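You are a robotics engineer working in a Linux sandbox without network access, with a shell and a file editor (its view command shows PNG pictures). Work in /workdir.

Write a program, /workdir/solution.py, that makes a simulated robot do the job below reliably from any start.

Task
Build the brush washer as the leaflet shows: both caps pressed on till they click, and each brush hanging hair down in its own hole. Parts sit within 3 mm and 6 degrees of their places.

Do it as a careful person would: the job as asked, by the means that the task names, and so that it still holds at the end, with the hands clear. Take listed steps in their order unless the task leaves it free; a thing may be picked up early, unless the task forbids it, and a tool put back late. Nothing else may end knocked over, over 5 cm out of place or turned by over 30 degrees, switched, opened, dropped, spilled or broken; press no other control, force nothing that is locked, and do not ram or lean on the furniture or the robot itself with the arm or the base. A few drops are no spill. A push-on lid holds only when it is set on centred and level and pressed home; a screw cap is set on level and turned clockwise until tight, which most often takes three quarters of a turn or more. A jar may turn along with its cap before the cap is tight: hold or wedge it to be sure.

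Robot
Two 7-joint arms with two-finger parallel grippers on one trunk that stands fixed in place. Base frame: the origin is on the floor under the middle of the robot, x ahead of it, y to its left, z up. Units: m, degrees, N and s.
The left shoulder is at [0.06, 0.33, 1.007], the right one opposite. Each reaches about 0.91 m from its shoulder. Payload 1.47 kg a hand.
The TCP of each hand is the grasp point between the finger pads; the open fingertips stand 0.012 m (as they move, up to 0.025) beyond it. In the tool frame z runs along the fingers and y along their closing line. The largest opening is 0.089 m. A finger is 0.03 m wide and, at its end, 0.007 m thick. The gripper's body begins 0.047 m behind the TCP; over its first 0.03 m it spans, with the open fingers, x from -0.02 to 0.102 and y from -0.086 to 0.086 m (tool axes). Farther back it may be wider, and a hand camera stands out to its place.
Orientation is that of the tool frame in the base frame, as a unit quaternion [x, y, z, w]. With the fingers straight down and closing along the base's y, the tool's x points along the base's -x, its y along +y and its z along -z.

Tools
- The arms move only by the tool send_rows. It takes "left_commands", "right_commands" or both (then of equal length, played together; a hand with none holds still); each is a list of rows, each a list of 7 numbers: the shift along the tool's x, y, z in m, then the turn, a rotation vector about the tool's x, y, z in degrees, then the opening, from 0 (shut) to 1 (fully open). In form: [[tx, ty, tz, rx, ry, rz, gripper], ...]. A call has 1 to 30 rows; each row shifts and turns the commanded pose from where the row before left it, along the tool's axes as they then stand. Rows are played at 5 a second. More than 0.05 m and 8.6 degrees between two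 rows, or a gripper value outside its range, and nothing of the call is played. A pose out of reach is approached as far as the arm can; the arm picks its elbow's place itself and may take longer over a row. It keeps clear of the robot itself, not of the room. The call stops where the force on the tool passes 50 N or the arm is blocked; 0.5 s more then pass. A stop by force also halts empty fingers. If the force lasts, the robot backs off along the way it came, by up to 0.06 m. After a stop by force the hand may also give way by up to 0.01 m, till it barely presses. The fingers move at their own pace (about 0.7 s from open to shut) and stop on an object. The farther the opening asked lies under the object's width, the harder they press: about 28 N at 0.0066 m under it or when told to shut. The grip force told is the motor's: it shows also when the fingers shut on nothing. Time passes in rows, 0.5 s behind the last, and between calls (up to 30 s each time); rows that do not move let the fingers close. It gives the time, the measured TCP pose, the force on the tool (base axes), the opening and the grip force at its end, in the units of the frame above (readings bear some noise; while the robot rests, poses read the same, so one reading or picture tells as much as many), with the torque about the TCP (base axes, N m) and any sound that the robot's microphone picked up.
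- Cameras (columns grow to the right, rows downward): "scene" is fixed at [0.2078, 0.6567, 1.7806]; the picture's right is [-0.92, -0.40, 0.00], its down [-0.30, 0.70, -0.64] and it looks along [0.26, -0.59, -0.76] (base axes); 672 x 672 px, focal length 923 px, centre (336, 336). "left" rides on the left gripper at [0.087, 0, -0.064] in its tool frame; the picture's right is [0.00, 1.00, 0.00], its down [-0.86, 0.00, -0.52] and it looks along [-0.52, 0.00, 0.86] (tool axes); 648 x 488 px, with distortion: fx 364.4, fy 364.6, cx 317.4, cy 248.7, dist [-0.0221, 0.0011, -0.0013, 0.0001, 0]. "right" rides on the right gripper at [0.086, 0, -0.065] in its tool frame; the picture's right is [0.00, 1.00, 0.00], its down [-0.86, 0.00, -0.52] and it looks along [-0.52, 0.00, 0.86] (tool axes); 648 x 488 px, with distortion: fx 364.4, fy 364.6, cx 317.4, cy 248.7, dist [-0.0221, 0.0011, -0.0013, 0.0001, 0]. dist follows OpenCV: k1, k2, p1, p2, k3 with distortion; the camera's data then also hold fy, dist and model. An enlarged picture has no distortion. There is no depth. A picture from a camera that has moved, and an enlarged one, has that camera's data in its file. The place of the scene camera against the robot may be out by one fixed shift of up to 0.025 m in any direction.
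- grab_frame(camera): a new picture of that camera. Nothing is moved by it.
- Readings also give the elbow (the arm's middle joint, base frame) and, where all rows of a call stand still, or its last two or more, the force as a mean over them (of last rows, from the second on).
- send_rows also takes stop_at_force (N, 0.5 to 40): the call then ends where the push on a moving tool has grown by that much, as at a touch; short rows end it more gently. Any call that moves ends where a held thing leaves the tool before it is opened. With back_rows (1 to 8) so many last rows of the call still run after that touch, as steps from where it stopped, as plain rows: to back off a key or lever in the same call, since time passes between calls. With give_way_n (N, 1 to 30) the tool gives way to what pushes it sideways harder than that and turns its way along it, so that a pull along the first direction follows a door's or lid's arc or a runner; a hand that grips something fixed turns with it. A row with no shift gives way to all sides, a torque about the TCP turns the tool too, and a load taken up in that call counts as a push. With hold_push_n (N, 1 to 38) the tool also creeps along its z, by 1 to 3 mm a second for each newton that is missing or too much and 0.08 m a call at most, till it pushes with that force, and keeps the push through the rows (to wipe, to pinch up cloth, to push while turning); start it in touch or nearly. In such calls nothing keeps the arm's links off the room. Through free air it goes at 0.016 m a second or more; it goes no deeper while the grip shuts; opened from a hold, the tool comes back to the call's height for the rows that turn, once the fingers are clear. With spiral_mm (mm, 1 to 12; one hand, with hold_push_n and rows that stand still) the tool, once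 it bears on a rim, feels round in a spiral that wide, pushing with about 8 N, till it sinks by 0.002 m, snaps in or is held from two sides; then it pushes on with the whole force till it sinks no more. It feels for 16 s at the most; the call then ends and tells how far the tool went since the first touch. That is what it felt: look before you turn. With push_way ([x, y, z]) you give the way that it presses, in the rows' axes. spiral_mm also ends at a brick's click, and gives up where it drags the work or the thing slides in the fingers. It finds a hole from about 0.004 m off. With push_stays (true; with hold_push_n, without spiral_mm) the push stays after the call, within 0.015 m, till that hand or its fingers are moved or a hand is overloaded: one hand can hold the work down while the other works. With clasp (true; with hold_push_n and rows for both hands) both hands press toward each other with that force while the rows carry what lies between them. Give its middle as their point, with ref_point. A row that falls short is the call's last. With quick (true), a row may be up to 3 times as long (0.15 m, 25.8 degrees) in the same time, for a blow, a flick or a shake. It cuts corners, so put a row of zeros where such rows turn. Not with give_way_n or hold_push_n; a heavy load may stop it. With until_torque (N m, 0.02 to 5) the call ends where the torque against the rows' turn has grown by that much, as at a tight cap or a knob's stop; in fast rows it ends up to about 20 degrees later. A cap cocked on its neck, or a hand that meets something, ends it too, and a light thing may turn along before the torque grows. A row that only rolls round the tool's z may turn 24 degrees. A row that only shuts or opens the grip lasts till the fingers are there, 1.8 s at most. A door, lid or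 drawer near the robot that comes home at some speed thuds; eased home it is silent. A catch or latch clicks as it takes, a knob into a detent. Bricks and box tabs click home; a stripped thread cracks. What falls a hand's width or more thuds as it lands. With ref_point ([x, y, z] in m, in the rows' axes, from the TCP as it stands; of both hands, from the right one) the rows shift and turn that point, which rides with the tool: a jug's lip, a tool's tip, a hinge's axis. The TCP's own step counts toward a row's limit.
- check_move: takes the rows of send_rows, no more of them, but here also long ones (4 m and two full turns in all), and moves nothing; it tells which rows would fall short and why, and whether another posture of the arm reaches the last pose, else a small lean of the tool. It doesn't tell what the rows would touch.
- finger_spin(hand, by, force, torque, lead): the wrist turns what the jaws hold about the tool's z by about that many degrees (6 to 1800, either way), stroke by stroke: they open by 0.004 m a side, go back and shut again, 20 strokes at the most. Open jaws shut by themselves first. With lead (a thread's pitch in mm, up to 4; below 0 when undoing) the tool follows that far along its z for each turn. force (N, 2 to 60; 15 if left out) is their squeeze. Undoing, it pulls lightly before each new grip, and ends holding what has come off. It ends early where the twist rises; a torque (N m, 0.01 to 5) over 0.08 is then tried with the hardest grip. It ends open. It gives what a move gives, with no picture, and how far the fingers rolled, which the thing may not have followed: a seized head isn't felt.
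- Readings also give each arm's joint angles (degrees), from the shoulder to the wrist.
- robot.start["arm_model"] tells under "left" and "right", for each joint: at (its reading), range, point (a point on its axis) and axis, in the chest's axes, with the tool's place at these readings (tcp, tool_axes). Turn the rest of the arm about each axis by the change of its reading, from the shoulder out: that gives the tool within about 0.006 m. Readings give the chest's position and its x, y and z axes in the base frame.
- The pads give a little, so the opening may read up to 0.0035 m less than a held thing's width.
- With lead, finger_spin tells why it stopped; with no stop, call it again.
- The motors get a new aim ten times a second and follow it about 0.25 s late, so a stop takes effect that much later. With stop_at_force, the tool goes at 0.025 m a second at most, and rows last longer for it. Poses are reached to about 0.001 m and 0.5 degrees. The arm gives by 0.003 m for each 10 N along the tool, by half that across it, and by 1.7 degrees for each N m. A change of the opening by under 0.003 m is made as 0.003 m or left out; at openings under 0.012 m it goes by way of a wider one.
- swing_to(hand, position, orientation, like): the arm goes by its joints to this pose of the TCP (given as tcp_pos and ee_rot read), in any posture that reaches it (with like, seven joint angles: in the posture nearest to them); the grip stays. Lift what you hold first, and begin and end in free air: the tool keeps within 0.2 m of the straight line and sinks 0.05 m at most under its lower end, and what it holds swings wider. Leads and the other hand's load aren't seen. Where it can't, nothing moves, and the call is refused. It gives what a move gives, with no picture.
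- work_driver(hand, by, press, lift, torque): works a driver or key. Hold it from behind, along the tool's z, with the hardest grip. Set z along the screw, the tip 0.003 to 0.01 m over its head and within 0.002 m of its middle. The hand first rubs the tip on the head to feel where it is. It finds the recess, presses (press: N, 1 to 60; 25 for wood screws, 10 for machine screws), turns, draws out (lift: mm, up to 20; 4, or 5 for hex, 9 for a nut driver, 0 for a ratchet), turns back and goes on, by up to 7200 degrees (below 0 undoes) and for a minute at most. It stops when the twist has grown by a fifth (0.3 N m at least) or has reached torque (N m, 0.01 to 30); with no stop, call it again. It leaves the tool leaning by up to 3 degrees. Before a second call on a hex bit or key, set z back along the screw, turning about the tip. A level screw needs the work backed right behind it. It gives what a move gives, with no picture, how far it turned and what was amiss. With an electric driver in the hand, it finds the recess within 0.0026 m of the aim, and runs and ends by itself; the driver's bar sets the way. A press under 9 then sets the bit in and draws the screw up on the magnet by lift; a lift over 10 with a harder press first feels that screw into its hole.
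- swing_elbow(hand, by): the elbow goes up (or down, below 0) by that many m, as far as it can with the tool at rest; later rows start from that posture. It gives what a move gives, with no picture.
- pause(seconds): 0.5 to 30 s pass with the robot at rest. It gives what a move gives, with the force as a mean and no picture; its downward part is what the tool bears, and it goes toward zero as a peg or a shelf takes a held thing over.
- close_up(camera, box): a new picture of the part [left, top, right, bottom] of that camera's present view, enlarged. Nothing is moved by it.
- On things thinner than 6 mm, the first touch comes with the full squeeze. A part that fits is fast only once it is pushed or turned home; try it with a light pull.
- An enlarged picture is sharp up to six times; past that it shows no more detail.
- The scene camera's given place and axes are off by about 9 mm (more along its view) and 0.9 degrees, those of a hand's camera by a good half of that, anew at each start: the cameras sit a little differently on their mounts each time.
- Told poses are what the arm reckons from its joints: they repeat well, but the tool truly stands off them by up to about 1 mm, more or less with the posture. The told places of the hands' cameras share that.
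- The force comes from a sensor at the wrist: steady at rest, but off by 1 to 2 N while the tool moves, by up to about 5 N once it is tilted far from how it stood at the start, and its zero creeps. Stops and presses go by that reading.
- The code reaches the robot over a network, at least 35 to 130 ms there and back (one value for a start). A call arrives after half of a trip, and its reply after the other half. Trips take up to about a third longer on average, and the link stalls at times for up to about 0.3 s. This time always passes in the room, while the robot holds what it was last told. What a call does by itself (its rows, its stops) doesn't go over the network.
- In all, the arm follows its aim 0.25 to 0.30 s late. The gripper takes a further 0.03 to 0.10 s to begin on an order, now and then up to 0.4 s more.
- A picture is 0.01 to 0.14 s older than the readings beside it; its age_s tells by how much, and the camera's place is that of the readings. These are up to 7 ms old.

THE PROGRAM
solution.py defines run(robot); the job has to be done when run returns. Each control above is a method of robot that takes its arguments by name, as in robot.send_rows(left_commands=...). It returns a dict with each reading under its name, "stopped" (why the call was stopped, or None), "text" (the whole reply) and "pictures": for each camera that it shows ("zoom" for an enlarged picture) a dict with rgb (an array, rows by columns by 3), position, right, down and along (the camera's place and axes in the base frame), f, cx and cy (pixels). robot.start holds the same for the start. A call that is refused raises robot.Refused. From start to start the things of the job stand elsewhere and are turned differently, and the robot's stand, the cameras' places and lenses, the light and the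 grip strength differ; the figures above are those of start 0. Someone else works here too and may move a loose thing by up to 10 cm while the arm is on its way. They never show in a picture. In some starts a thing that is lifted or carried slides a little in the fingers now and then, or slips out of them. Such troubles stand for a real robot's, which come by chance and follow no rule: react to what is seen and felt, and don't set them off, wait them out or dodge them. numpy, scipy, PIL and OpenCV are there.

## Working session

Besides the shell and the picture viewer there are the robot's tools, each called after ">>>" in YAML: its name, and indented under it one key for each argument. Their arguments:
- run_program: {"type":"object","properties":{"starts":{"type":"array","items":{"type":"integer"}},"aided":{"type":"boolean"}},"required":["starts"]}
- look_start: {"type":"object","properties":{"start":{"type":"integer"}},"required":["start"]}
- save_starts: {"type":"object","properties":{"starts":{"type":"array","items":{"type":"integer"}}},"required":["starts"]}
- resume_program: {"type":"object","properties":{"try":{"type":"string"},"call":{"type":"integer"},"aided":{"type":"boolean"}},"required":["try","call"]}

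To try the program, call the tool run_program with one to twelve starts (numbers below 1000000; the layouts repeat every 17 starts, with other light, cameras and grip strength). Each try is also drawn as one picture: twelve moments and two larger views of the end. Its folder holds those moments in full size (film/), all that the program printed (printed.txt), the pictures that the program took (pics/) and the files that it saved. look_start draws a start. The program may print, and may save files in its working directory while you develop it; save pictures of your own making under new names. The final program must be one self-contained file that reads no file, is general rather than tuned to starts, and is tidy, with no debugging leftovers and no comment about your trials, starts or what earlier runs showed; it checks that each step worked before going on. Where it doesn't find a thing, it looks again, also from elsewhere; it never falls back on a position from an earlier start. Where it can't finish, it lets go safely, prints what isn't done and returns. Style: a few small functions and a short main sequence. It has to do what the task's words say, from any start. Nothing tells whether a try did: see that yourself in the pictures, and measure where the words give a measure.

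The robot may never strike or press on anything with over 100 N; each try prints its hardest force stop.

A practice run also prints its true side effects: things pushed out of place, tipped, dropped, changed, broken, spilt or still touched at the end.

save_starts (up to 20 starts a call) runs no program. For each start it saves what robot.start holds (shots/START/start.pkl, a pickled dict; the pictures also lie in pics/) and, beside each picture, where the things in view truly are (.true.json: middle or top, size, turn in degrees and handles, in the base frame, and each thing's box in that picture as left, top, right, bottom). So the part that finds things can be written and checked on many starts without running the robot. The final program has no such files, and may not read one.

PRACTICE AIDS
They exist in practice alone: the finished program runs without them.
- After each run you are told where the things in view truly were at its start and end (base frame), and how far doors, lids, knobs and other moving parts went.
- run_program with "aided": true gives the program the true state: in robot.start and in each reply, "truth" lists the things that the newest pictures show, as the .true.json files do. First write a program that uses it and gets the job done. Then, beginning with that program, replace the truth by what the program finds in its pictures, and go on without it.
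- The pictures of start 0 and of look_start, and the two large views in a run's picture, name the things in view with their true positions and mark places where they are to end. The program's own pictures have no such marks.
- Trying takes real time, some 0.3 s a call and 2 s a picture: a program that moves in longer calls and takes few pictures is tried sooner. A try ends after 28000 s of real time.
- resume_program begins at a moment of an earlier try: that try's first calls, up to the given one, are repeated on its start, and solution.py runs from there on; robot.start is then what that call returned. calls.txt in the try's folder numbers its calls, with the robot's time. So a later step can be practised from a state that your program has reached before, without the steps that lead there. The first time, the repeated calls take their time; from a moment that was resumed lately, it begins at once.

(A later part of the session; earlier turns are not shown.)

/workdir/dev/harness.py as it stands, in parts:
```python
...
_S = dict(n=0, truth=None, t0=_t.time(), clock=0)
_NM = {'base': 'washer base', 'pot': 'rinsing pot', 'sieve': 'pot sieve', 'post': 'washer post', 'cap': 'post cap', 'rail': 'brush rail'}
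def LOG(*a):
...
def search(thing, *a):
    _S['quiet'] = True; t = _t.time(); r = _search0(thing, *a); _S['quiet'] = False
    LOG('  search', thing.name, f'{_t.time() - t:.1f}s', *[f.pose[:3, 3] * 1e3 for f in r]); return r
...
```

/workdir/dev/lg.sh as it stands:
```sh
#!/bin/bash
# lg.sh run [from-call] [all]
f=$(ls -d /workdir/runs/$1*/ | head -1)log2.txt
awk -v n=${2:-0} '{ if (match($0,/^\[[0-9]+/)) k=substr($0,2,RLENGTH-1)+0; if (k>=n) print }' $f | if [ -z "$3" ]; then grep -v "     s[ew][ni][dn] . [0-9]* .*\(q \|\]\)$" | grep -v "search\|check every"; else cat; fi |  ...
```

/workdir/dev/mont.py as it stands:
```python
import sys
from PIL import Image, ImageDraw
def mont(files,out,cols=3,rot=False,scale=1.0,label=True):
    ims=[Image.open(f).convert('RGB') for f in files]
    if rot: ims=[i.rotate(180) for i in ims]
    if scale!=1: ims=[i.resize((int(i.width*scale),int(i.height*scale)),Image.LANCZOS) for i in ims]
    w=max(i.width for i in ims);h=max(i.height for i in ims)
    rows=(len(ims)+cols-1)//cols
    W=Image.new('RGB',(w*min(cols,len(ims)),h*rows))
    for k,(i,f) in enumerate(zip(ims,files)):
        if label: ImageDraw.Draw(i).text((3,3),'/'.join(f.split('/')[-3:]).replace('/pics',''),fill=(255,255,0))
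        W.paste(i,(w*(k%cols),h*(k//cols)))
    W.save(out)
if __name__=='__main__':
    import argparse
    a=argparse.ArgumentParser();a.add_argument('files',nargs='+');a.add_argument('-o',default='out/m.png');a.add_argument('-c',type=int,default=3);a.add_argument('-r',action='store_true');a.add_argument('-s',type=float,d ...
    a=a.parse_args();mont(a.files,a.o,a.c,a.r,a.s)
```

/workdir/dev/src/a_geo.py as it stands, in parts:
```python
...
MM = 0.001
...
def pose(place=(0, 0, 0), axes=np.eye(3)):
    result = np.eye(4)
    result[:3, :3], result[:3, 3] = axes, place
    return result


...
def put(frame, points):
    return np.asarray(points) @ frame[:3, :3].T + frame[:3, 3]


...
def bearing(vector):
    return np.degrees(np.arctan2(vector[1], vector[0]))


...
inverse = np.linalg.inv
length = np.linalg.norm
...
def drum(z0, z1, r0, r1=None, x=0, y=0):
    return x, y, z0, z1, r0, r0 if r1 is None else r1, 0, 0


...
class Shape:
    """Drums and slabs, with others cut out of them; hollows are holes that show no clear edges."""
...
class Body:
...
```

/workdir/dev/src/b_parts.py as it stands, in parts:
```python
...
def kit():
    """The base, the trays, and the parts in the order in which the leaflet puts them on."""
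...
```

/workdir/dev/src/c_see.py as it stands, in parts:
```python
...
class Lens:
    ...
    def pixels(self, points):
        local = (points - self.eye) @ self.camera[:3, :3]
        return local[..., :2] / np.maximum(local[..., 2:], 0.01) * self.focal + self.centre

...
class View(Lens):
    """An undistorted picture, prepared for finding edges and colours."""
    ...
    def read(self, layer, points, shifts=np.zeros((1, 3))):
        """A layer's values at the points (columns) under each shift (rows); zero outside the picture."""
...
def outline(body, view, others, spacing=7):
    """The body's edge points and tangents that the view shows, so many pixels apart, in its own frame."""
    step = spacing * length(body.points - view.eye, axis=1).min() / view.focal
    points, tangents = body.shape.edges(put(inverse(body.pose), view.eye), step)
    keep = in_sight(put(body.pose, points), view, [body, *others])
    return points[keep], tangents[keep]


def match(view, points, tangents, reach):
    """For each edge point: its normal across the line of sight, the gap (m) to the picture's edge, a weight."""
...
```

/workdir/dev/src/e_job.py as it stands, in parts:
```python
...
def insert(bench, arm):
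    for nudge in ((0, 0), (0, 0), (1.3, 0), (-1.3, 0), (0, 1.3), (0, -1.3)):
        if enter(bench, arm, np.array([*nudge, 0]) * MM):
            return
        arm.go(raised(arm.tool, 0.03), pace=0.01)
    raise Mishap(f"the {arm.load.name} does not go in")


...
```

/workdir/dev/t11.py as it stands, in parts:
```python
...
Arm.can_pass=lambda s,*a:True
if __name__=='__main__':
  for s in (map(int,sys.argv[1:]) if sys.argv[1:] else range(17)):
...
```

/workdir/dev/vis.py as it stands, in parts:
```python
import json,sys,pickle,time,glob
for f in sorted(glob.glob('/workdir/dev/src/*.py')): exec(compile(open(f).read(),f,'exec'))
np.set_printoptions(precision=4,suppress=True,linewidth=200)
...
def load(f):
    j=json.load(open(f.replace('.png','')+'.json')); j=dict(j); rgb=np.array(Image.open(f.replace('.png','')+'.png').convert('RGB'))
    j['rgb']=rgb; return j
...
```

View /workdir/out/a.png

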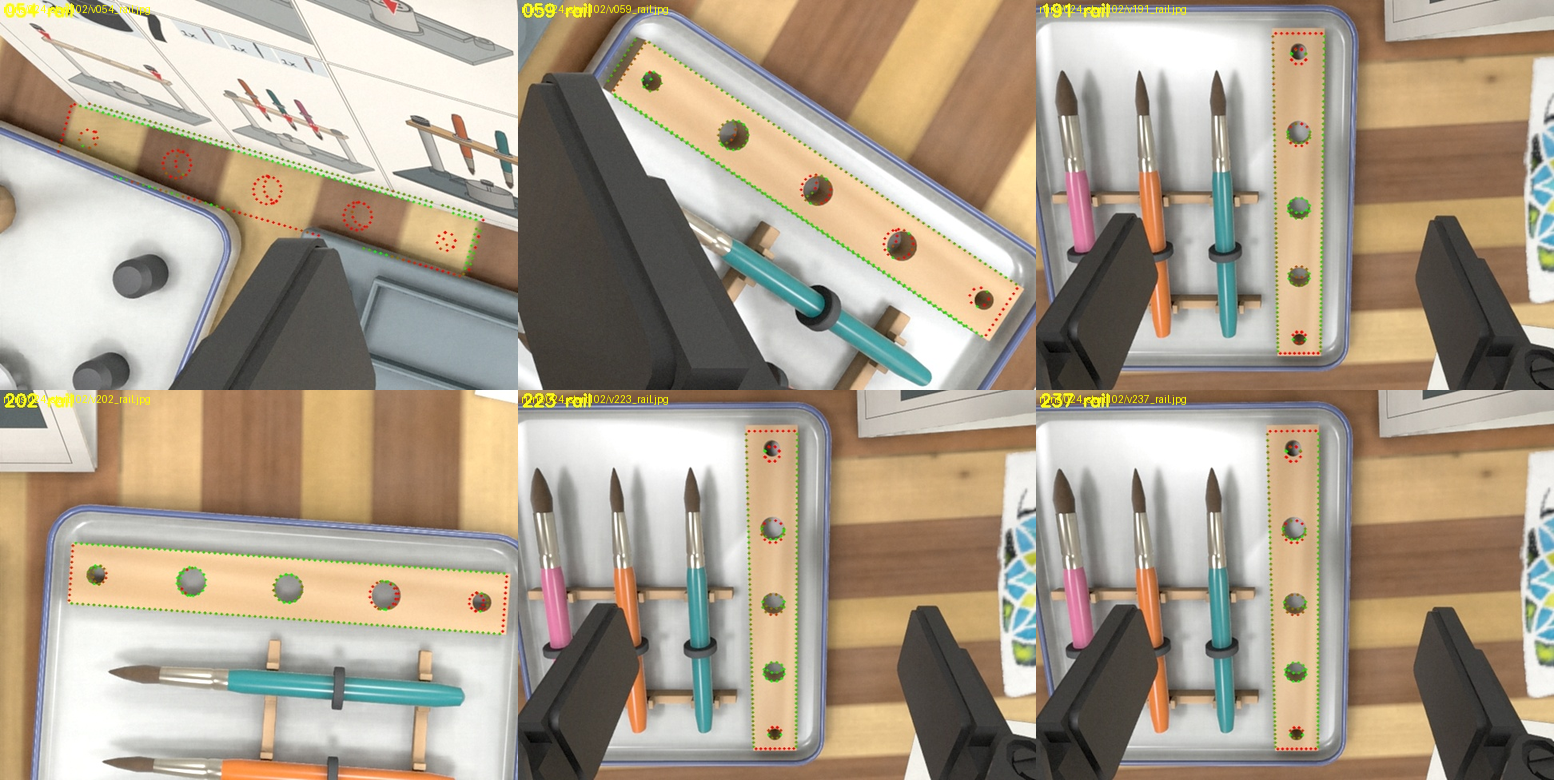

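```bash
cd /workdir && dev/lg.sh 024_start102 0 all | grep -i "tray\|CAL"; for r in runs/024*; do echo $r $(grep "see tray" $r/log2.txt | sed 's/ \+/ /g' | awk '{print $5}') $(grep "see tray" $r/log2.txt | grep -o "err \[.*\]" | tr -s ' '); done; python3 dev/mont.py runs/024_start102/v{019,049}_tray.jpg -c 2 -s 1 -o out/a.png
```

```text
[14 28s] CAL [0.9 2.7 5.6] [0.13, -0.13, 0.0] [623.3 -51.6 760. ] err [0.3 0.4 0. ] tilt 0 res 1.1
[17 32s] search tray 2.0s [598.3 224. 760. ] [599. 231.8 760. ] [597.9 190.7 760. ] [597.2 210.6 760. ] [610.6 228.7 760. ] [576.9 211.3 760. ]
[19 34s] see tray 0.83 at [598. 223.4 760. ] moved [-0.3 -0.6 -0. ] [-0. -0. 0.] err [ 0. -0.6 -1. ] tilt 0
[44 62s] CAL [ 2.7 1. -9.6] [-0.41, 0.2, 0.02] [622.1 -50.4 760. ] err [-0.9 1.6 0. ] tilt 0 res 1.7
[47 66s] search tray 0.7s [ 820.7 -105.8 760. ] [ 600.8 -316. 760. ] [ 820.8 -119.2 760. ] [ 551.8 -313. 760. ] [ 601.2 -309.8 760. ] [ 635.8 -318.3 760. ]
[49 68s] see tray 0.72 at [ 820.6 -105.8 760. ] moved [-0.1 0.1 -0. ] [ 0. -0. -0.] err [219.6 212.2 1. ] tilt 0
runs/024_start100 0.76 0.91 err [ 0.9 -0.4 -1. ] err [-0.2 0.1 1. ]
runs/024_start101 0.81 0.92 err [ 0.1 -0.2 -1. ] err [-0. 0.3 1. ]
runs/024_start102 0.83 0.72 err [ 0. -0.6 -1. ] err [219.6 212.2 1. ]
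runs/024_start103 0.88 0.91 err [ 0.2 0.2 -1. ] err [0.4 0.4 1. ]
runs/024_start104 0.79 0.80 err [ 0.9 -1.8 -1. ] err [-0.3 -0.2 1. ]
runs/024_start105 0.82 0.88 err [-0.6 0.5 -1. ] err [-1. -0.7 1. ]
runs/024_start106 0.57 0.84 err [-1.8 0.1 -1. ] err [-0.3 -0.3 1. ]
runs/024_start107 0.89 0.90 err [-0.3 -0.8 -1. ] err [0.6 0.1 1. ]
runs/024_start108 0.83 0.88 err [ 0.6 -0.1 -1. ] err [-0.8 1.8 1. ]
runs/024_start109 0.82 0.88 err [ 0.5 0.6 -1. ] err [0.7 0.9 1. ]
runs/024_start110 0.87 0.83 err [-0.1 -1.3 -1. ] err [ 1. -0.6 1. ]
runs/024_start111 0.70 0.87 err [-2.1 0.9 -1. ] err [1.7 1.3 1. ]
```

View /workdir/out/a.png

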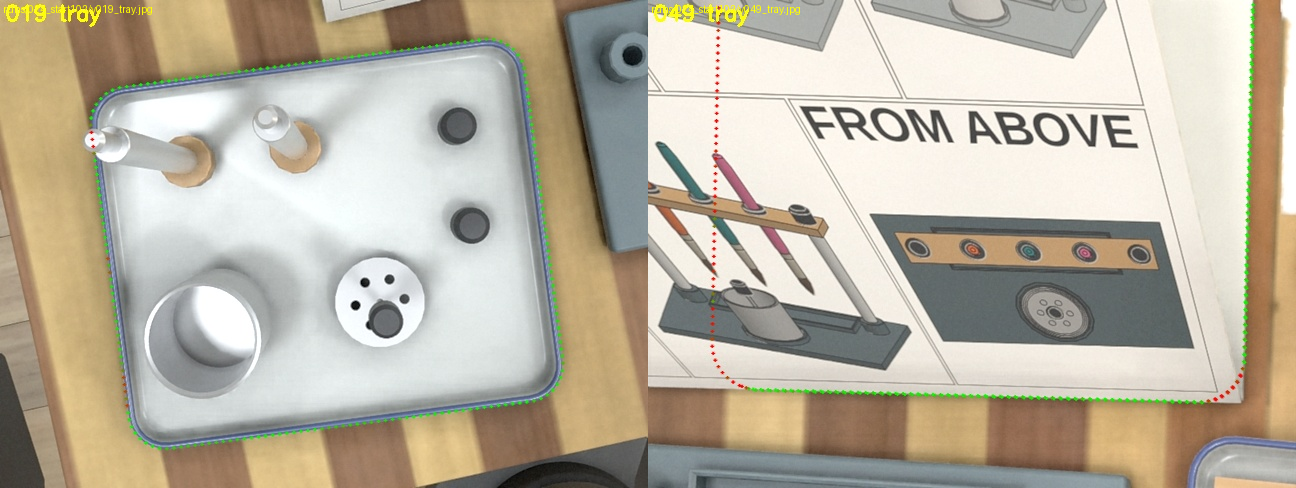

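```bash
cd /workdir && for a in "101 125 150" "103 90 112" "106 258 280" "107 214 236" "107 340 375" "108 214 236"; do set -- $a; echo "--- $1"; W=150 dev/lg.sh 024_start$1 $2 | awk -v n=$3 '{match($0,/^\[[0-9]+/); if (substr($0,2,RLENGTH-1)+0<=n) print}' | grep -v "^\[[0-9]* [0-9]*s\] s[ew]" ; done
```

```text
--- 101
[129 162s] ===== post
[130 162s] PLAN post left grip [0] head -45 roll 0.01 ext 0.342 crowd 0.0; head -39 roll -0.00 ext 0.462 crowd 0.0; 2.3s
[133 167s] MISHAP the post is no longer where it was
[147 184s] ===== post
[148 184s] PLAN post left grip [0] head -0 roll -0.00 ext 0.354 crowd 0.0; head -24 roll -0.00 ext 0.467 crowd 0.0; 1.5s
--- 103
[90 112s] ===== sieve
[91 112s] PLAN sieve right grip [0] head 28 roll -0.00 ext 0.426 crowd 0.0; head 35 roll 0.00 ext 0.276 crowd 1.7; 0.7s
[97 121s] MISHAP the sieve is no longer where it was
[108 141s] ===== sieve
[109 141s] PLAN sieve right grip [0] head 26 roll -0.00 ext 0.510 crowd 0.0; head 35 roll 0.00 ext 0.276 crowd 1.7; 0.6s
--- 106
[258 331s] ===== cap
[259 331s] PLAN cap left grip [0] head -17 roll 0.00 ext 0.493 crowd 2.4; head -17 roll 0.00 ext 0.515 crowd 0.5; 1.4s
[265 340s] MISHAP the cap is no longer where it was
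[275 357s] ===== cap
[276 357s] PLAN cap left grip [0] head -16 roll -0.00 ext 0.416 crowd 2.4; head -17 roll 0.00 ext 0.515 crowd 0.5; 1.3s
--- 107
[214 269s] ===== cap
[215 269s] PLAN cap right grip [0] head 34 roll 0.00 ext 0.468 crowd 2.4; head 8 roll -0.00 ext 0.408 crowd 0.4; 1.2s
[221 279s] MISHAP the cap is no longer where it was
[231 298s] ===== cap
[232 298s] PLAN cap right grip [0] head 30 roll -0.00 ext 0.493 crowd 2.4; head 8 roll -0.00 ext 0.408 crowd 0.4; 1.2s
--- 107
[343 437s] ===== teal brush
[344 437s] PLAN teal brush right grip [0] head 269 roll 0.00 ext 0.565 crowd 3.2; head -2 roll -0.00 ext 0.378 crowd 0.2; 0.4s
[354 450s] MISHAP the fingers missed the teal brush
[364 466s] ===== teal brush
[365 466s] PLAN teal brush right grip [0] head 269 roll 0.00 ext 0.563 crowd 3.2; head 8 roll -0.00 ext 0.376 crowd 0.2; 0.4s
--- 108
[214 262s] ===== cap
[215 262s] PLAN cap right grip [0] head 32 roll 0.00 ext 0.587 crowd 2.4; head 11 roll -0.00 ext 0.468 crowd 0.5; 1.2s
[221 272s] MISHAP the cap is no longer where it was
[232 296s] ===== cap
[233 296s] PLAN cap left grip [0] head -8 roll -0.00 ext 0.415 crowd 2.4; head -19 roll -0.00 ext 0.588 crowd 0.5; 0.9s
```

```bash
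cd /workdir && grep -h " held " runs/024*/log2.txt | sed 's/\[ */[/g; s/  */ /g' | python3 -c "
import sys,re,collections,numpy as np
D=collections.defaultdict(list)
for l in sys.stdin:
    m=re.search(r'held (.*?) (\d\.\d\d) at',l); v=[np.array(x.split(),float) for x in re.findall(r'\[([-\d. ]+)\]',l[l.index('at'):])]
    D[m[1].split()[-1]].append(np.r_[float(m[2]),v[1],v[2],v[3] if len(v)>3 else [0,0,0]])
np.set_printoptions(precision=1,suppress=True,linewidth=200)
for k,a in D.items():
    a=np.array(a); print(k,len(a),'score min %.2f'%a[:,0].min()); print('  min',a[:,1:].min(0)); print('  max',a[:,1:].max(0))
"
```

```text
pot 14 score min 0.18
  min [-6.2 -0.2 -2.8 -0.1 -4.8 -0.1 -4.5 -2.3 -0.4]
  max [1.1 1.1 2.2 0.3 1.5 0.2 0.3 3.7 3.9]
sieve 12 score min 0.48
  min [ 0.4 -0.7 -1.8 -0.5 -0.5 -0.4 -1.2 -1.4  0.6]
  max [ 1.3  0.6 -0.4  0.4  0.3  0.2  0.6  1.4  1.6]
post 24 score min 0.54
  min [-0.4 -0.3 -0.5 -0.3 -0.2 -0.2 -2.9 -2.3 -0. ]
  max [1.2 1.3 0.2 0.4 0.3 0.3 0.7 1.6 1.4]
rail 11 score min 0.65
  min [-5.  -1.  -0.8 -0.7 -6.3 -0.4 -1.4 -0.8 -0.2]
  max [1.3 0.9 4.5 0.8 2.2 0.5 1.1 1.  1.3]
cap 22 score min 0.50
  min [-1.1 -0.6 -0.8 -0.1 -2.6 -0.1 -2.6 -1.3 -1.5]
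  max [0.7 1.  0.8 0.2 2.1 0.2 0.7 1.4 0.2]
brush 33 score min 0.41
  min [-5.2 -2.1 -4.9 -0.1 -2.6 -0.5 -3.3 -2.  -4.8]
  max [3.6 1.3 1.3 0.1 0.6 0.4 0.3 1.6 4.2]
```

```bash
cd /workdir && cat > dev/rg.sh <<'E'
#!/bin/bash
# rg.sh run from to [all]
W=${W:-150} /workdir/dev/lg.sh $1 $2 $4 | awk -v n=$3 '{match($0,/^\[[0-9]+/); if (substr($0,2,RLENGTH-1)+0<=n) print}'
E
chmod +x dev/rg.sh; for a in "101 130 146" "103 91 107" "106 259 274" "107 215 230" "108 215 231"; do set -- $a; echo "--- $1"; dev/rg.sh 024_start$1 $2 $3 | grep " see "; done; echo; dev/rg.sh 024_start107 344 363 all;  grep -H " held " runs/024*/log2.txt | sed 's/\[ */[/g; s/  */ /g' | grep "pot\|brush" | cut -c 15-170 | awk '{ if ($0 ~ /pot 0\.[0-4]/ || $0 ~ /err .* -?[3-9]\.[0-9]?[] ]/ || $0 ~ /err \[-?[3-9]/) print }'
```

```text
--- 101
[133 167s] see post 0.10 at [612.5 223.1 768.6] moved [-1.2 -7.1 -0.8] [0.1 2.5 0. ] err [ -9.4 -82.9 1.5] tilt 0
[142 179s] see post 0.32 at [560.2 230.2 766.5] moved [ 3.7 3.5 -0.4] [ 1.5 -1.7 0. ] err [-45.6 -89.7 0.7] tilt 0
[144 180s] see post 0.34 at [608.6 225.7 766. ] moved [ 0.8 -4.2 -0. ] [-1.7 -0.4 -0. ] err [ -3.5 -91.9 0.5] tilt 0
[146 182s] see post 0.77 at [611.6 318.8 766. ] moved [-0.9 -1.6 -0. ] [-0.5 0.2 -0. ] err [-0.9 -0.5 0.5] tilt 0
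--- 103
[94 118s] see sieve 0.68 at [504. 101.6 764. ] moved [-0.4 0.4 0. ] [ 0. -0. -0.4] err [-0. 0.6 0. ] tilt 0
[97 121s] see sieve 0.02 at [492.7 89.6 764. ] moved [-11.3 -12. -0. ] [ 0. 0. -4.4] err [-46.3 -90.4 0. ] tilt 0
[107 138s] see sieve 0.80 at [538.7 180.4 764. ] moved [-0.2 -0.3 0. ] [ 0. -0. -1.] err [-0.3 0.4 0. ] tilt 0
--- 106
[262 337s] see cap 0.95 at [745.2 106.8 764. ] moved [ 0.1 -1.2 -0. ] [ 0. -0. 6.] err [-2.8 -1.2 -0. ] tilt 0
[265 340s] see cap 0.06 at [757.6 109.2 764. ] moved [12.4 2.4 -0. ] [-0. -0. 6.] err [ 78.6 -45.8 -0. ] tilt 0
[274 354s] see cap 0.85 at [676.8 154. 764. ] moved [-0.4 -0.4 -0. ] [-0. 0. 4.7] err [-2.2 -1. -0. ] tilt 0
--- 107
[218 276s] see cap 0.93 at [633. 61. 764.] moved [-0.3 -0.5 -0. ] [-0. 0. 3.] err [-1. -1. -0.] tilt 0
[221 279s] see cap 0.09 at [633.5 60.7 764. ] moved [ 0.5 -0.3 -0. ] [-0. 0. 1.5] err [-54.5 -3.3 -0. ] tilt 0
[230 294s] see cap 0.78 at [622.5 117.8 764. ] moved [-0.4 -0.6 -0. ] [-0. -0. 6.] err [-0.5 -0.2 -0. ] tilt 0
--- 108
[218 270s] see cap 0.89 at [693.8 179. 764. ] moved [-2.5 0.2 -0. ] [-0. 0. -1.5] err [-2.2 -0. -0. ] tilt 0
[221 272s] see cap 0.08 at [693.3 181.6 764. ] moved [-0.5 2.6 0. ] [-0. 0. 1.5] err [-57.7 1.6 -0. ] tilt 0
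[231 293s] see cap 0.80 at [698. 277. 764.] moved [-0.1 -0.6 -0. ] [ 0. -0. 1.4] err [-0. 0. -0.] tilt 0

[344 437s] check every row is in reach
[344 437s] PLAN teal brush right grip [0] head 269 roll 0.00 ext 0.565 crowd 3.2; head -2 roll -0.00 ext 0.378 crowd 0.2; 0.4s
[345 442s] send r 20 [ 665.3 -475.9 894.3] F [-0.1, 0.0, 0.5] w 88.8 0 q [-56, 53, 60, 76, -30, 75, 91]
[347 443s] see teal brush 0.71 at [ 665.9 -338.2 778. ] moved [-1.3 -1.5 -0. ] [-0. 0. -0.2] err [ 0.3 -1.2 -0. ] tilt 90
[348 444s] send r 2 [ 663.6 -476.5 823.8] F [-0.6, 0.5, 0.2] w 30.0 0 q 
[350 445s] see teal brush 0.68 at [ 665.3 -338.1 778. ] moved [-0.6 0. -0. ] [-0. 0. 0.1] err [-0.2 -1.1 -0. ] tilt 90
[351 446s] send r 1 [ 662.3 -477.3 817.5] F [-0.5, 0.2, 0.5] w 30.0 0 q 
[352 447s] send r 1 [ 663.6 -475.9 810.8] F [-0.6, -0.1, 0.3] w 30.0 0 q 
[353 449s] send r 4 [ 662.6 -477.5 793.7] F [-0.6, 0.0, 0.3] w 30.0 0 q 
[354 450s] send r 1 [ 662.6 -477.9 793.7] F [0.4, -0.7, 0.2] w 18.5 28 q 
[354 450s] MISHAP the fingers missed the teal brush
[355 451s] send r 1 [ 662.6 -477.2 793.6] F [-0.4, 0.1, 0.4] w 27.9 0 q 
[356 453s] send r 6 [ 662.3 -476.2 1000.8] F [-0.2, 0.1, -0.3] w 27.9 0 q 
[357 454s] send r 1 [ 662.3 -476.4 1000.8] F [-0.2, 0.2, -0.1] w 88.8 0 q 
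[358 458s] send r 17 [ 419.3 -449.4 1100. ] F [-0.2, 0.4, -0.1] w 88.8 0 q [-133, 68, 138, 138, -50, 72, 21]
[359 460s] send r 8 [ 626.9 -339.2 1081. ] F [-0.6, 0.2, -0.1] w 88.8 0 q [-92, 31, 105, 113, -46, 50, 30]
[361 462s] search teal brush 0.3s [ 666.3 -336.4 778. ] [ 662.7 -561.1 778. ] [ 669. -302.9 778. ] [ 651.9 -593. 778. ]
[363 463s] see teal brush 0.68 at [ 666.3 -336.8 778. ] moved [-0. -0.4 0. ] [-0. 0. -0.] err [ 0.9 -0.8 0. ] tilt 90
100/log2.txt:[81 106s] held pot 0.40 at [-22.6 0.1 37.6] moved [0.5 0.1 -0.1] [0. 0.1 0. ] err [0.1 0.4 0.9] tilt 0
100/log2.txt:[314 398s] held orange brush 0.53 at [-128.8 1.1 49.9] moved [0.9 1.3 -1.6] [-0.1 0.5 -0.4] err [-1.9 -1.2 3. ] tilt 0
100/log2.txt:[373 490s] held pink brush 0.53 at [-128.4 1.3 49.5] moved [1.6 1. -1.7] [-0. 0.5 -0.1] err [-2.3 -1.3 3.5] tilt 0
101/log2.txt:[339 410s] held orange brush 0.51 at [-135.1 0.3 52.3] moved [-5. -0.1 1.1] [-0. -0.3 -0. ] err [0.2 0.4 -4.3] tilt 0
104/log2.txt:[78 103s] held pot 0.41 at [-23.9 0.7 37.9] moved [-1. 0.8 0.5] [-0.1 1.5 -0. ] err [-0.3 -2.3 -0.4] tilt 1
105/log2.txt:[78 102s] held pot 0.46 at [-22.9 0.6 37.5] moved [0.3 0.6 -0.5] [0.1 0.2 0. ] err [-0.9 0.2 0.6] tilt 0
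105/log2.txt:[312 385s] held orange brush 0.49 at [-134. -0. 50.6] moved [-3.7 0.1 -0.1] [0. -0.2 0. ] err [-0.4 -2. -4.8] tilt 0
107/log2.txt:[331 418s] held orange brush 0.60 at [-127.5 1.2 51.1] moved [2.2 0.9 -0.8] [-0. 0.6 -0.1] err [-1.7 -0.7 4.2] tilt 0
107/log2.txt:[410 528s] held pink brush 0.58 at [-134.9 0.3 53.7] moved [-5.2 0.4 1.3] [0.1 -0.8 0.3] err [0.3 -0.7 -4.2] tilt 0
108/log2.txt:[330 413s] held orange brush 0.56 at [-126.8 -1.8 47.8] moved [3.6 -0.9 -2.4] [-0. 0.4 -0.2] err [-3.3 0.1 -0.3] tilt 0
108/log2.txt:[360 459s] held teal brush 0.54 at [-129.8 -1.8 45.9] moved [-0.4 -2.1 -4.1] [0. -1.6 0.1] err [-3.2 0.2 -3. ] tilt 1
108/log2.txt:[390 505s] held pink brush 0.49 at [-131.5 -1.9 48.8] moved [-1. -1.7 -1.2] [-0. -0.2 -0. ] err [-2.3 1.6 -4.6] tilt 0
111/log2.txt:[78 97s] held pot 0.24 at [-28.8 -0.3 34.9] moved [-6.2 -0.2 -2.8] [0. -4.8 0. ] err [-4.5 3.7 3.9] tilt 2
111/log2.txt:[90 109s] held pot 0.18 at [-23.5 -0.2 37.2] moved [-0.9 -0.2 -0.5] [0.3 -0.7 0.2] err [-0.6 0.8 3.9] tilt 0
111/log2.txt:[397 490s] held pink brush 0.41 at [-129.3 0.6 49.1] moved [0.9 0.7 -1.7] [-0. 0.1 -0.2] err [-1.4 1. 3.2] tilt 0
```

```bash
cd /workdir && ls runs/024_start107/v3[4-7]*; python3 dev/mont.py runs/024_start107/v{347,350,363}_teal*.jpg runs/024_start107/v37*teal*.jpg runs/024_start111/v0{78,90}_pot.jpg -c 3 -s 0.8 -o out/a.png; dev/rg.sh 024_start107 365 380 all; dev/rg.sh 024_start111 66 100 all
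```

```text
runs/024_start107/v342_orange_brush.jpg
runs/024_start107/v347_teal_brush.jpg
runs/024_start107/v350_teal_brush.jpg
runs/024_start107/v363_teal_brush.jpg
runs/024_start107/v368_teal_brush.jpg
runs/024_start107/v371_teal_brush.jpg
runs/024_start107/v379_rail.jpg
[365 466s] check every row is in reach
[365 466s] PLAN teal brush right grip [0] head 269 roll 0.00 ext 0.563 crowd 3.2; head 8 roll -0.00 ext 0.376 crowd 0.2; 0.4s
[366 470s] send r 20 [ 664.6 -474.8 893.5] F [-0.3, 0.5, 0.3] w 88.8 0 q [-54, 51, 56, 76, -26, 74, 89]
[368 472s] see teal brush 0.72 at [ 665.6 -338.3 778. ] moved [-0.7 -1.5 -0. ] [-0. 0. -0.2] err [-0.1 -2.3 -0. ] tilt 90
[369 473s] send r 2 [ 663.2 -476.4 823.8] F [-0.6, 0.2, -0.1] w 29.6 0 q 
[371 474s] see teal brush 0.69 at [ 664.9 -338.3 778. ] moved [-0.7 0. -0. ] [-0. 0. 0.1] err [-0.7 -2.2 -0. ] tilt 90
[372 475s] send r 1 [ 662.6 -477.1 817. ] F [-0.3, 0.0, 0.1] w 29.6 0 q 
[373 476s] send r 1 [ 661.6 -477.4 811.6] F [-0.7, 0.3, 0.1] w 29.6 0 q 
[374 477s] send r 4 [ 662.9 -476.2 793.4] F [-0.4, 0.5, 0.0] w 29.6 0 q 
[375 478s] send r 1 [ 662.9 -476.2 793.5] F [-0.3, 0.5, 0.0] w 12.0 27 q 
[376 479s] send r 2 [ 662. -476.6 813.6] F [-0.5, 0.1, -0.3] w 12.0 28 q 
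[377 485s] send r 24 [ 604.5 -74.9 1086.3] F [-0.2, 0.2, 0.1] w 12.0 28 q [-106, 5, 134, 124, -124, 26, 128]
[379 486s] see rail 0.71 at [ 675.1 -132.4 913. ] moved [ 0.7 -0.8 0. ] [-0. -0. -0.2] err [ 0.1 -1.4 0. ] tilt 1
[66 84s] send l 3 [664.6 359.6 837.9] F [0.1, 0.1, -0.1] w 84.8 0 q 
[68 86s] see pot 0.67 at [664.6 360.6 764. ] moved [0.1 0.3 0. ] [ 0. 0. -3.1] err [-2.4 1.6 0. ] tilt 0
[69 87s] send l 1 [665.5 360.9 832.3] F [0.9, 0.0, -0.4] w 84.8 0 q 
[70 87s] send l 1 [663.8 360.2 825.9] F [0.3, 0.0, -0.5] w 84.8 0 q 
[71 89s] send l 4 [664.5 360.5 808. ] F [0.3, 0.4, -0.4] w 84.8 0 q 
[72 90s] send l 1 [664.5 360.6 808. ] F [0.4, 0.5, -0.3] w 57.2 27 q 
[73 92s] send l 2 [664.1 360.2 827.9] F [0.0, 0.3, -0.8] w 57.2 28 q 
[74 95s] send l 13 [608.6 25.5 845.5] F [0.4, 0.8, -1.2] w 56.8 27 q [-26, 45, 59, 112, -80, 30, 54]
[76 96s] see base 0.69 at [696.2 6. 760. ] moved [-1.7 0.5 0. ] [ 0. -0. -0.5] err [-0.8 2. 0. ] tilt 0
[78 97s] held pot 0.24 at [-28.8 -0.3 34.9] moved [-6.2 -0.2 -2.8] [ 0. -4.8 0. ] err [-4.5 3.7 3.9] tilt 2
[79 99s] send l 4 [666.4 5.1 833.6] F [-0.1, 0.5, -0.8] w 56.8 27 q 
[80 100s] send l 1 [666.3 5.3 830.2] F [-0.1, 0.3, -1.2] w 56.8 27 q 
[81 101s] send l 1 [666.2 6.4 827.7] F [0.1, 0.2, -0.5] w 56.8 27 q 
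[82 102s] send l 1 [665.6 4.4 824. ] F [0.0, 0.5, -0.9] w 56.8 27 q 
[83 103s] send l 2 [667. 5.3 821.5] F [-0.4, 1.0, 3.0] w 56.8 27 q 
[84 104s] send l 2 [667.2 5.4 820.6] F [-0.1, 0.5, 0.1] w 56.8 27 q stopped in row 2 (left hand): 
[85 105s] send l 4 [666.6 5.8 850.1] F [0.0, 0.3, -1.2] w 56.8 27 q 
[86 107s] send l 4 [606.7 25.7 846.8] F [-0.1, 0.2, -1.2] w 56.8 28 q 
[88 108s] see base 0.64 at [696.5 6.2 760. ] moved [0.2 0.2 0. ] [-0. -0. 0.] err [-0.5 2.2 0. ] tilt 0
[90 109s] held pot 0.18 at [-23.5 -0.2 37.2] moved [-0.9 -0.2 -0.5] [ 0.3 -0.7 0.2] err [-0.6 0.8 3.9] tilt 0
[91 111s] send l 4 [666.2 5.9 834.2] F [0.0, 0.3, -1.3] w 56.8 27 q 
[92 112s] send l 1 [666.5 6.7 829.4] F [0.3, 0.9, -1.0] w 56.8 27 q 
[93 112s] send l 1 [665.5 5.9 826.9] F [-0.1, 0.4, -0.9] w 56.8 27 q 
[94 113s] send l 1 [666.6 5.1 824.6] F [0.2, 0.3, -0.8] w 56.8 27 q 
[95 114s] send l 2 [666.6 5.6 820.4] F [0.6, -0.1, 0.4] w 56.8 27 q stopped in row 2 (left hand): 
[96 116s] send l 4 [666.2 6.2 850.9] F [0.3, 0.6, -1.1] w 56.8 27 q 
[97 117s] send l 4 [606.4 25.8 847.3] F [-0.3, 0.5, -1.0] w 56.8 27 q 
[99 118s] see base 0.64 at [696.3 6.2 760. ] moved [-0.2 -0. 0. ] [ 0. -0. -0.] err [-0.7 1.2 0. ] tilt 0
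```

View /workdir/out/a.png

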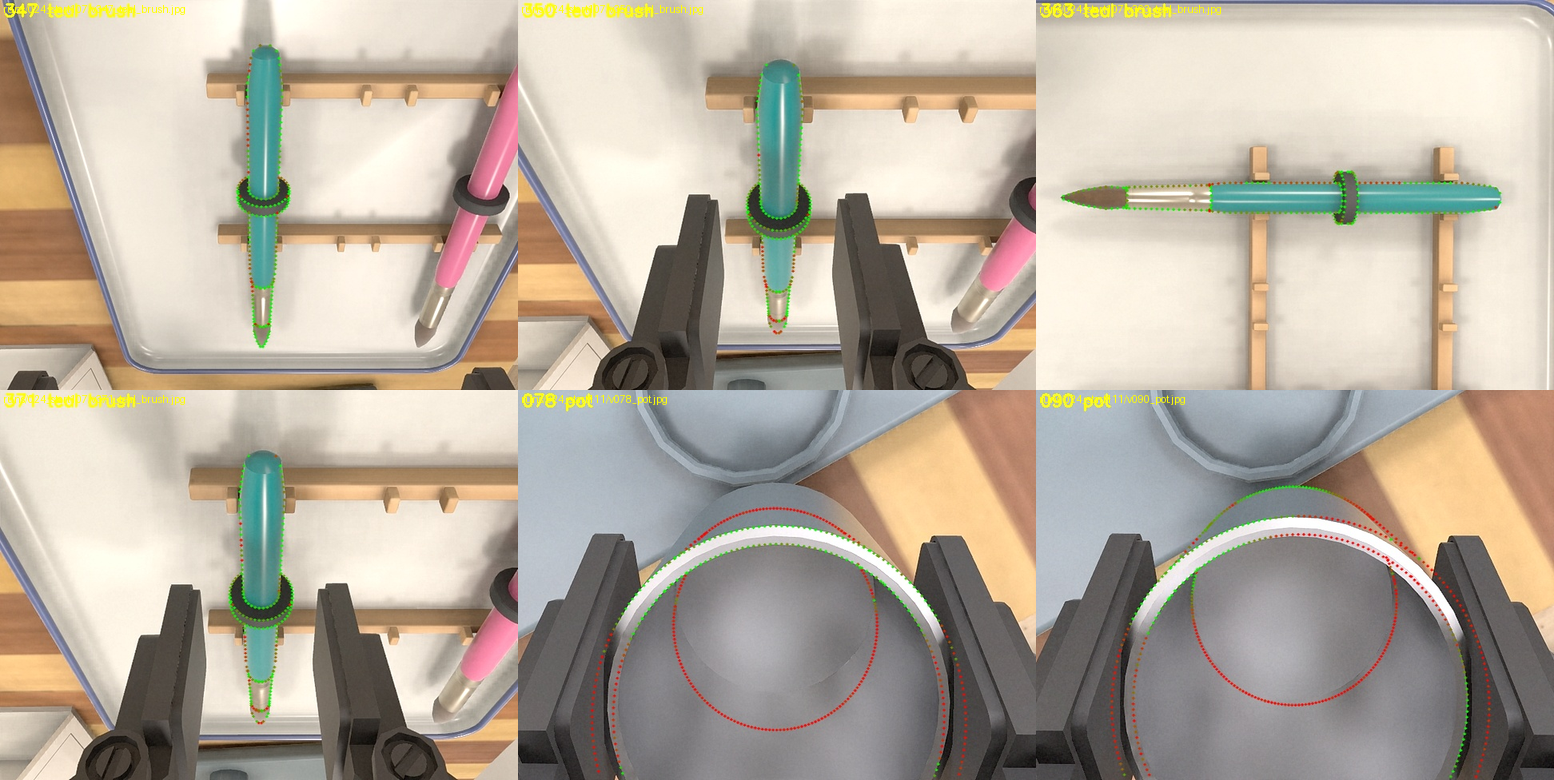

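```bash
cd /workdir && cat > dev/load.py <<'E'
import sys,glob,pickle,re,numpy as np,cv2
sys.path.insert(0,'/workdir')
src=''.join(open(f).read() for f in sorted(glob.glob('/workdir/dev/src/*.py')))
import types; S=types.ModuleType('S'); sys.modules['S']=S; exec(compile(src,'src','exec'),S.__dict__)
from S import *
np.set_printoptions(precision=1,suppress=True,linewidth=200)
NM={'base':'washer base','pot':'rinsing pot','sieve':'pot sieve','post':'washer post','cap':'post cap','rail':'brush rail'}
H={'base':28,'pot':56,'sieve':74,'post':159,'cap':16,'rail':10,'tray':18}
def fits(pat):
    for f in sorted(glob.glob(f'/workdir/runs/{pat}*/fits.pkl')):
        with open(f,'rb') as h:
            while True:
                try: r=pickle.load(h)
                except EOFError: break
                r['run']=f.split('/')[-2]; r['name']=r['thing']['name']; yield r
def centre(name,P): return put(P,(0,0,H.get(name,174)*MM/2))
def true(r,c):
    T=[t for t in r.get('truth') or [] if t['name'].endswith(NM.get(r['name'],r['name']))]
    return min(T,key=lambda t:length(t['centre']-c)) if T else None
def body(d):
    s=Shape([drum(0,1,1)]); s.blocks,s.solids,s.drawn=d['blocks'],d['solids'],len(d['blocks']); return Body(s,d['pose'])
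def view(r):
    pic=dict(r['pic'],rgb=cv2.imdecode(r['pic']['rgb'],1)); v=View(pic,r['camera']); v.rgb=pic['rgb']; return v
def thing(r):
    b,t,p=kit(); x=next(x for x in (b,*t,*p) if x.name==r['name']); x.pose=r['thing']['pose'].copy()
    if r.get('built'): x.built=True
    return x
def draw(v,b,others,name):
    im=v.rgb.astype(np.float32); im=(255*(im/max(np.percentile(im,98),1)).clip(0,1)**.7).astype(np.uint8)
    P,T=outline(b,v,others)
    if len(P):
        P=put(b.pose,P); n,g,w=match(v,P,T@b.pose[:3,:3].T,2)
        for p,k in zip(v.pixels(P),w): cv2.circle(im,tuple((p*16).astype(int).tolist()),18,(int(255*(1-k)),int(255*k),0),-1,cv2.LINE_AA,4)
    cv2.imwrite(name,im[...,::-1])
E
cat > dev/t12.py <<'E'
from load import *
for r in fits(sys.argv[1]):
    if r['play']!='HELD' or not r.get('truth'): continue
    g=centre(r['name'],r['tool']@r['thing']['pose']); f=centre(r['name'],r['tool']@r['found']); t=true(r,g)
    if t is None: continue
    d=(t['centre']-g)*1e3; e=(t['centre']-f)*1e3
    if length(d)>float(sys.argv[2]) or length(e)>float(sys.argv[2]): print(r['run'][-8:],r['n'],r['name'],'true-guess',d,'true-found',e,'tilt',t['tilt'],round(r['score'],2))
E
cd dev && python3 t12.py 02 3.0; cd ..; dev/rg.sh 024_start111 99 112 all
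```

```text
start100 314 orange brush true-guess [-0.1  0.2 -1.7] true-found [ 1.9  1.2 -3. ] tilt 0 0.53
start100 344 teal brush true-guess [-0.3  0.6 -1.4] true-found [ 1.8  1.2 -2.8] tilt 1 0.57
start100 373 pink brush true-guess [ 0.5  0.3 -1.5] true-found [ 2.3  1.3 -3.5] tilt 0 0.53
start101 339 orange brush true-guess [-0.  -0.2 -0.8] true-found [-0.2 -0.4  4.3] tilt 0 0.51
start105 312 orange brush true-guess [-0.3  1.8  1.2] true-found [0.4 2.  4.8] tilt 0 0.49
start105 371 pink brush true-guess [ 0.8  0.8 -0. ] true-found [2.6 1.  2.9] tilt 0 0.45
start106 137 post true-guess [ 2.8  1.5 -1.1] true-found [ 2.5  1.5 -1.4] tilt 0 0.67
start106 166 post true-guess [ 3.   1.3 -0.2] true-found [ 2.9  1.2 -0.7] tilt 0 0.7
start107 331 orange brush true-guess [ 0.5  0.  -1.9] true-found [ 1.7  0.7 -4.2] tilt 0 0.6
start107 381 teal brush true-guess [ 1.4 -0.2 -2. ] true-found [ 2.   0.7 -2.2] tilt 0 0.58
start107 410 pink brush true-guess [ 0.7 -0.2 -1.2] true-found [-0.3  0.7  4.2] tilt 0 0.58
start108 330 orange brush true-guess [1.1 0.9 4.4] true-found [ 3.3 -0.1  0.3] tilt 0 0.56
start108 360 teal brush true-guess [1.3 1.5 3.6] true-found [ 3.2 -0.2  3. ] tilt 1 0.54
start108 390 pink brush true-guess [1.2 0.3 3.9] true-found [ 2.3 -1.6  4.6] tilt 0 0.49
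start111 78 pot true-guess [ 0.7 -1.4 -4.8] true-found [ 4.5 -3.7 -3.9] tilt 2 0.24
start111 90 pot true-guess [-0.  -0.4 -3.9] true-found [ 0.6 -0.8 -3.9] tilt 0 0.18
start111 101 pot true-guess [ 0.5 -0.6 -4.1] true-found [ 1.4 -1.4 -0.7] tilt 1 0.6
start111 221 rail true-guess [-0.2 -2.2 -7.1] true-found [-0.8 -1.  -0.6] tilt 7 0.86
start111 397 pink brush true-guess [-0.2 -1.5 -1.8] true-found [ 1.4 -1.  -3.2] tilt 0 0.41
[99 118s] see base 0.64 at [696.3 6.2 760. ] moved [-0.2 -0. 0. ] [ 0. -0. -0.] err [-0.7 1.2 0. ] tilt 0
[101 120s] held pot 0.60 at [-25.4 -0.3 40. ] moved [-2.9 -0.2 2.2] [-0.1 -0.2 -0.1] err [-1.4 1.4 0.7] tilt 1
[102 122s] send l 4 [668.2 4.8 837.4] F [0.4, 0.7, -1.0] w 56.8 27 q 
[103 122s] send l 1 [668.5 5. 833. ] F [0.1, 0.3, -0.9] w 56.8 27 q 
[104 123s] send l 1 [668.3 4.7 830.7] F [0.4, 0.5, -1.2] w 56.8 27 q 
[105 124s] send l 1 [668. 5.8 827.2] F [-0.1, 0.4, -1.1] w 56.8 27 q 
[106 125s] send l 1 [667.8 4.2 822.6] F [-0.5, 0.8, -1.1] w 56.8 27 q 
[107 126s] send l 2 [667.7 4.5 820.3] F [0.2, 0.7, 0.0] w 56.8 27 q stopped in row 2 (left hand): 
[108 127s] send l 1 [667.7 4.5 820.3] F [0.2, 0.5, -0.1] w 85.2 0 q 
[109 128s] send l 3 [667.7 4.9 894.7] F [-0.1, 0.4, -1.0] w 85.2 0 q 
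[110 129s] send l 1 [667.9 4.6 895.2] F [0.1, 0.1, -0.4] w 88.8 0 q 
[112 130s] see pot 0.70 at [666.9 5.4 772. ] moved [ 0.6 -0.4 0. ] [ 0. 0. -0.1] err [-1.1 1.4 0. ] tilt 0
```

```bash
cd /workdir/dev && cat > t13.py <<'E'
"""offsets from the base's nominal seats over time"""
from load import *
SE={'rinsing pot':[(0,-30)],'pot sieve':[(0,-30)],'washer post':[(95,36),(-95,36)],'brush rail':[(0,36)],'post cap':[(95,36),(-95,36)],'orange':[(-48,36)],'teal':[(0,36)],'pink':[(48,36)]}
def offs(truth,B):
    out=[]
    for k,ss in SE.items():
        for s in ss:
            p=put(B,np.array([*s,0])*MM); T=[t for t in truth if k in t['name'] and length((t['centre']-p)[:2])<.012]
            if T: out.append(f"{k.split()[-1][:4]}"+str((put(inverse(B),T[0]['centre'])[:2]*1e3-s).round(0).astype(int)).replace('[ ','[').replace('  ',' ')+(f"t{T[0]['tilt']}" if T[0]['tilt'] else ''))
    return ' '.join(out)
if __name__=='__main__':
  run=None
  for r in fits(sys.argv[1]):
    if r['run']!=run: run=r['run']; print(run); last=None;B=None
    if r['name']=='base' and r['play'] is None and r['score']>.4 and B is None:
        t=true(r,r['found'][:3,3]); B=r['found'].copy(); B[:2,3]=t['centre'][:2]; print(t, bearing(B[:,0]))
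    if B is not None and r['n']>int(sys.argv[2]) and r['name'] not in('base',):
        o=offs(r['truth'],B)
        if o!=last and 'rail' in o: print('  ',r['n'],r['name'][:6],o); last=o
E
python3 t13.py 024_start107 150;python3 t13.py 024_start104 150
```

```text
024_start107
{'name': 'washer base', 'centre': [0.64, -0.137, 0.774], 'size': [0.24, 0.136, 0.028], 'yaw': -83.0, 'tilt': 0, 'foot_top_z': [0.76, 0.788]} -82.43267551382412
   213 rail pot[-1 1] siev[0 1] post[0 0] post[0 0]t1 rail[0 -1]
   221 cap pot[-1 1] siev[0 1] post[0 1]t1 post[0 0]t1 rail[0 0]
   260 cap pot[-1 1] siev[0 1] post[0 1]t1 post[-1 0]t1 rail[0 0] cap[0 2]t1
   274 cap pot[-1 1] siev[0 1] post[0 1]t1 post[0 0]t1 rail[0 0]t1 cap[0 2]t1
   277 cap pot[-1 1] siev[0 1] post[0 0] post[0 1] rail[0 0] cap[0 0]
   299 cap pot[-1 1] siev[0 1] post[0 0] post[0 1] rail[0 0] cap[-1 1] cap[0 1]
   318 orange pot[-1 1] siev[0 1] post[-1 1]t1 post[0 0]t1 rail[-1 -1]t1 cap[-2 1]t1 cap[-1 -2]t1
   342 orange pot[-1 1] siev[0 1] post[-1 1]t1 post[0 0]t1 rail[-1 -1]t1 cap[-2 1]t1 cap[0 -2]t1 oran[-2 1]t1
   392 teal b pot[-1 1] siev[0 1] post[-1 1]t1 post[0 0]t1 rail[-1 0]t1 cap[-2 1]t1 cap[-1 -2]t1 oran[-2 1]t1 teal[-2 2]t1
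   421 pink b pot[-1 1] siev[0 1] post[0 1]t1 post[0 0]t1 rail[-1 -1]t1 cap[-2 1]t1 cap[-1 -2]t1 oran[-2 1]t1 teal[-1 1]t1 pink[0 -1]t1
024_start104
{'name': 'washer base', 'centre': [0.676, -0.081, 0.774], 'size': [0.24, 0.136, 0.028], 'yaw': -86.0, 'tilt': 0, 'foot_top_z': [0.76, 0.788]} -85.8194711900551
   213 rail pot[1 -1] siev[2 -2] post[0 1]t1 post[0 1]t1 rail[1 2]t1
   243 cap pot[1 -1] siev[2 -2] post[0 1]t1 post[-1 1]t1 rail[0 2]t1 cap[1 3]t1
   260 cap pot[1 -1] siev[2 -2] post[1 1]t1 post[0 1]t1 rail[2 1]t1 cap[2 2]t1
   263 cap pot[1 -1] siev[2 -2] post[0 -1] post[0 -1]t1 rail[1 -1] cap[0 -1]
   285 cap pot[1 -1] siev[2 -2] post[0 -1] post[0 -1]t1 rail[0 -1] cap[0 -1] cap[0 -3]t1
   300 orange pot[1 -1] siev[2 -2] post[0 -1] post[0 -1]t1 rail[1 -1] cap[0 -1] cap[1 -3]t1
   324 orange pot[1 -1] siev[2 -2] post[0 -1] post[0 -1]t1 rail[0 -1]t1 cap[0 -1] cap[0 -3]t1 oran[-2 0]t1
   354 teal b pot[1 -1] siev[2 -2] post[0 -1] post[0 -1]t1 rail[0 -1]t1 cap[0 -1] cap[0 -3]t1 oran[-2 -1]t1 teal[0 -1]t1
   383 pink b pot[1 -1] siev[2 -2] post[0 -1] post[0 -1]t1 rail[0 -1] cap[0 -1] cap[0 -3]t1 oran[-2 -1] teal[0 -1] pink[1 1]
```

```bash
cd /workdir && python3 dev/mont.py runs/024_start101/v339_*.jpg runs/024_start107/v331_*.jpg runs/024_start108/v330_*.jpg runs/024_start108/v390_*.jpg runs/024_start108/v320_*.jpg runs/024_start111/v221_*.jpg -c 3 -s 0.8 -o out/a.png; dev/rg.sh 024_start108 312 342 all
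```

```text
[312 387s] send l 1 [ 735.8 60.7 1028.1] F [-0.3, -1.0, 0.4] w 88.7 0 q 
[313 391s] send l 16 [ 419.9 450.7 1099. ] F [-0.1, -0.7, 0.8] w 88.7 0 q [-119, 80, 138, 136, -61, 86, 28]
[313 391s] ===== orange brush
[314 391s] check every row is in reach
[314 391s] PLAN orange brush right grip [0] head -87 roll 0.00 ext 0.558 crowd 3.4; head 6 roll -0.00 ext 0.491 crowd 0.2; 0.4s
[315 396s] send r 20 [ 676.2 -400.4 894.9] F [-0.2, 0.3, 0.8] w 88.7 0 q [-51, 54, 63, 77, -32, 75, 96]
[317 397s] see orange brush 0.70 at [ 669.7 -263.2 778. ] moved [ 1.8 -1.3 0. ] [0. 0. 0.2] err [ 0.7 1. -0. ] tilt 90
[318 399s] send r 2 [ 678. -402. 823.2] F [0.1, 0.9, 0.3] w 29.5 0 q 
[320 400s] see orange brush 0.69 at [ 669.9 -261.9 778. ] moved [0.2 1.3 0. ] [-0. -0. -0.] err [0.8 2.2 0. ] tilt 90
[321 401s] send r 1 [ 677.7 -400.2 817.8] F [-0.2, 0.7, 0.0] w 29.5 0 q 
[322 401s] send r 1 [ 678.3 -400.4 811.5] F [-0.4, 0.8, 0.2] w 29.5 0 q 
[323 403s] send r 4 [ 677.8 -400.6 793.2] F [-0.5, 0.9, 0.3] w 29.5 0 q 
[324 404s] send r 1 [ 677.9 -400.6 793.2] F [-0.2, 1.1, 0.5] w 12.1 28 q 
[325 405s] send r 2 [ 677.8 -400.8 813.8] F [-0.3, 0.9, -0.1] w 12.1 28 q 
[326 410s] send r 24 [ 664.8 -70.5 1086.3] F [-0.5, 0.5, 0.0] w 12.1 28 q [-39, 16, 71, 114, -124, 34, 119]
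[328 412s] see rail 0.64 at [731.9 -38. 913. ] moved [-2.7 -0.2 -0. ] [-0. 0. -0.1] err [-4.1 -0. 0. ] tilt 0
[330 413s] held orange brush 0.56 at [-126.8 -1.8 47.8] moved [ 3.6 -0.9 -2.4] [-0. 0.4 -0.2] err [-3.3 0.1 -0.3] tilt 0
[331 415s] send r 5 [ 722.8 7.1 1069.3] F [-0.8, 0.7, -0.1] w 12.1 28 q 
[332 416s] send r 1 [ 722.6 8. 1066.3] F [-0.5, 1.0, 0.1] w 12.1 28 q 
[333 417s] send r 1 [ 722.9 6.7 1063. ] F [-0.4, 1.2, 0.4] w 12.1 28 q 
[334 418s] send r 1 [ 723.7 8.2 1060.4] F [-0.8, 1.1, -0.2] w 12.1 28 q 
[335 418s] send r 2 [ 722.9 7.5 1051.4] F [-0.3, 1.1, 0.0] w 12.1 28 q 
[336 424s] send r 22 [723.7 7.9 948.2] F [-0.6, 0.8, 0.6] w 12.1 28 q [-11, 48, 55, 100, -141, 53, 119] stopped in row 22 (right hand): 
[337 425s] send r 1 [723.1 6.5 948.2] F [-0.6, 1.1, 0.3] w 30.4 0 q 
[338 426s] send r 3 [ 722.8 6.6 1023.2] F [-0.5, 1.0, -0.3] w 30.4 0 q 
[339 427s] send r 1 [ 723. 7.1 1023. ] F [-0.3, 1.3, -0.3] w 88.7 0 q 
[341 428s] see orange brush 0.76 at [736.2 9.9 813. ] moved [-2.8 -1. 0. ] [ 0. 0. -0.5] err [-3.8 0.9 0. ] tilt 0
[342 433s] send r 17 [ 421. -450.7 1099.6] F [-0.5, 1.0, 0.1] w 88.7 0 q [9, -47, -24, 142, -14, 52, -8]
```

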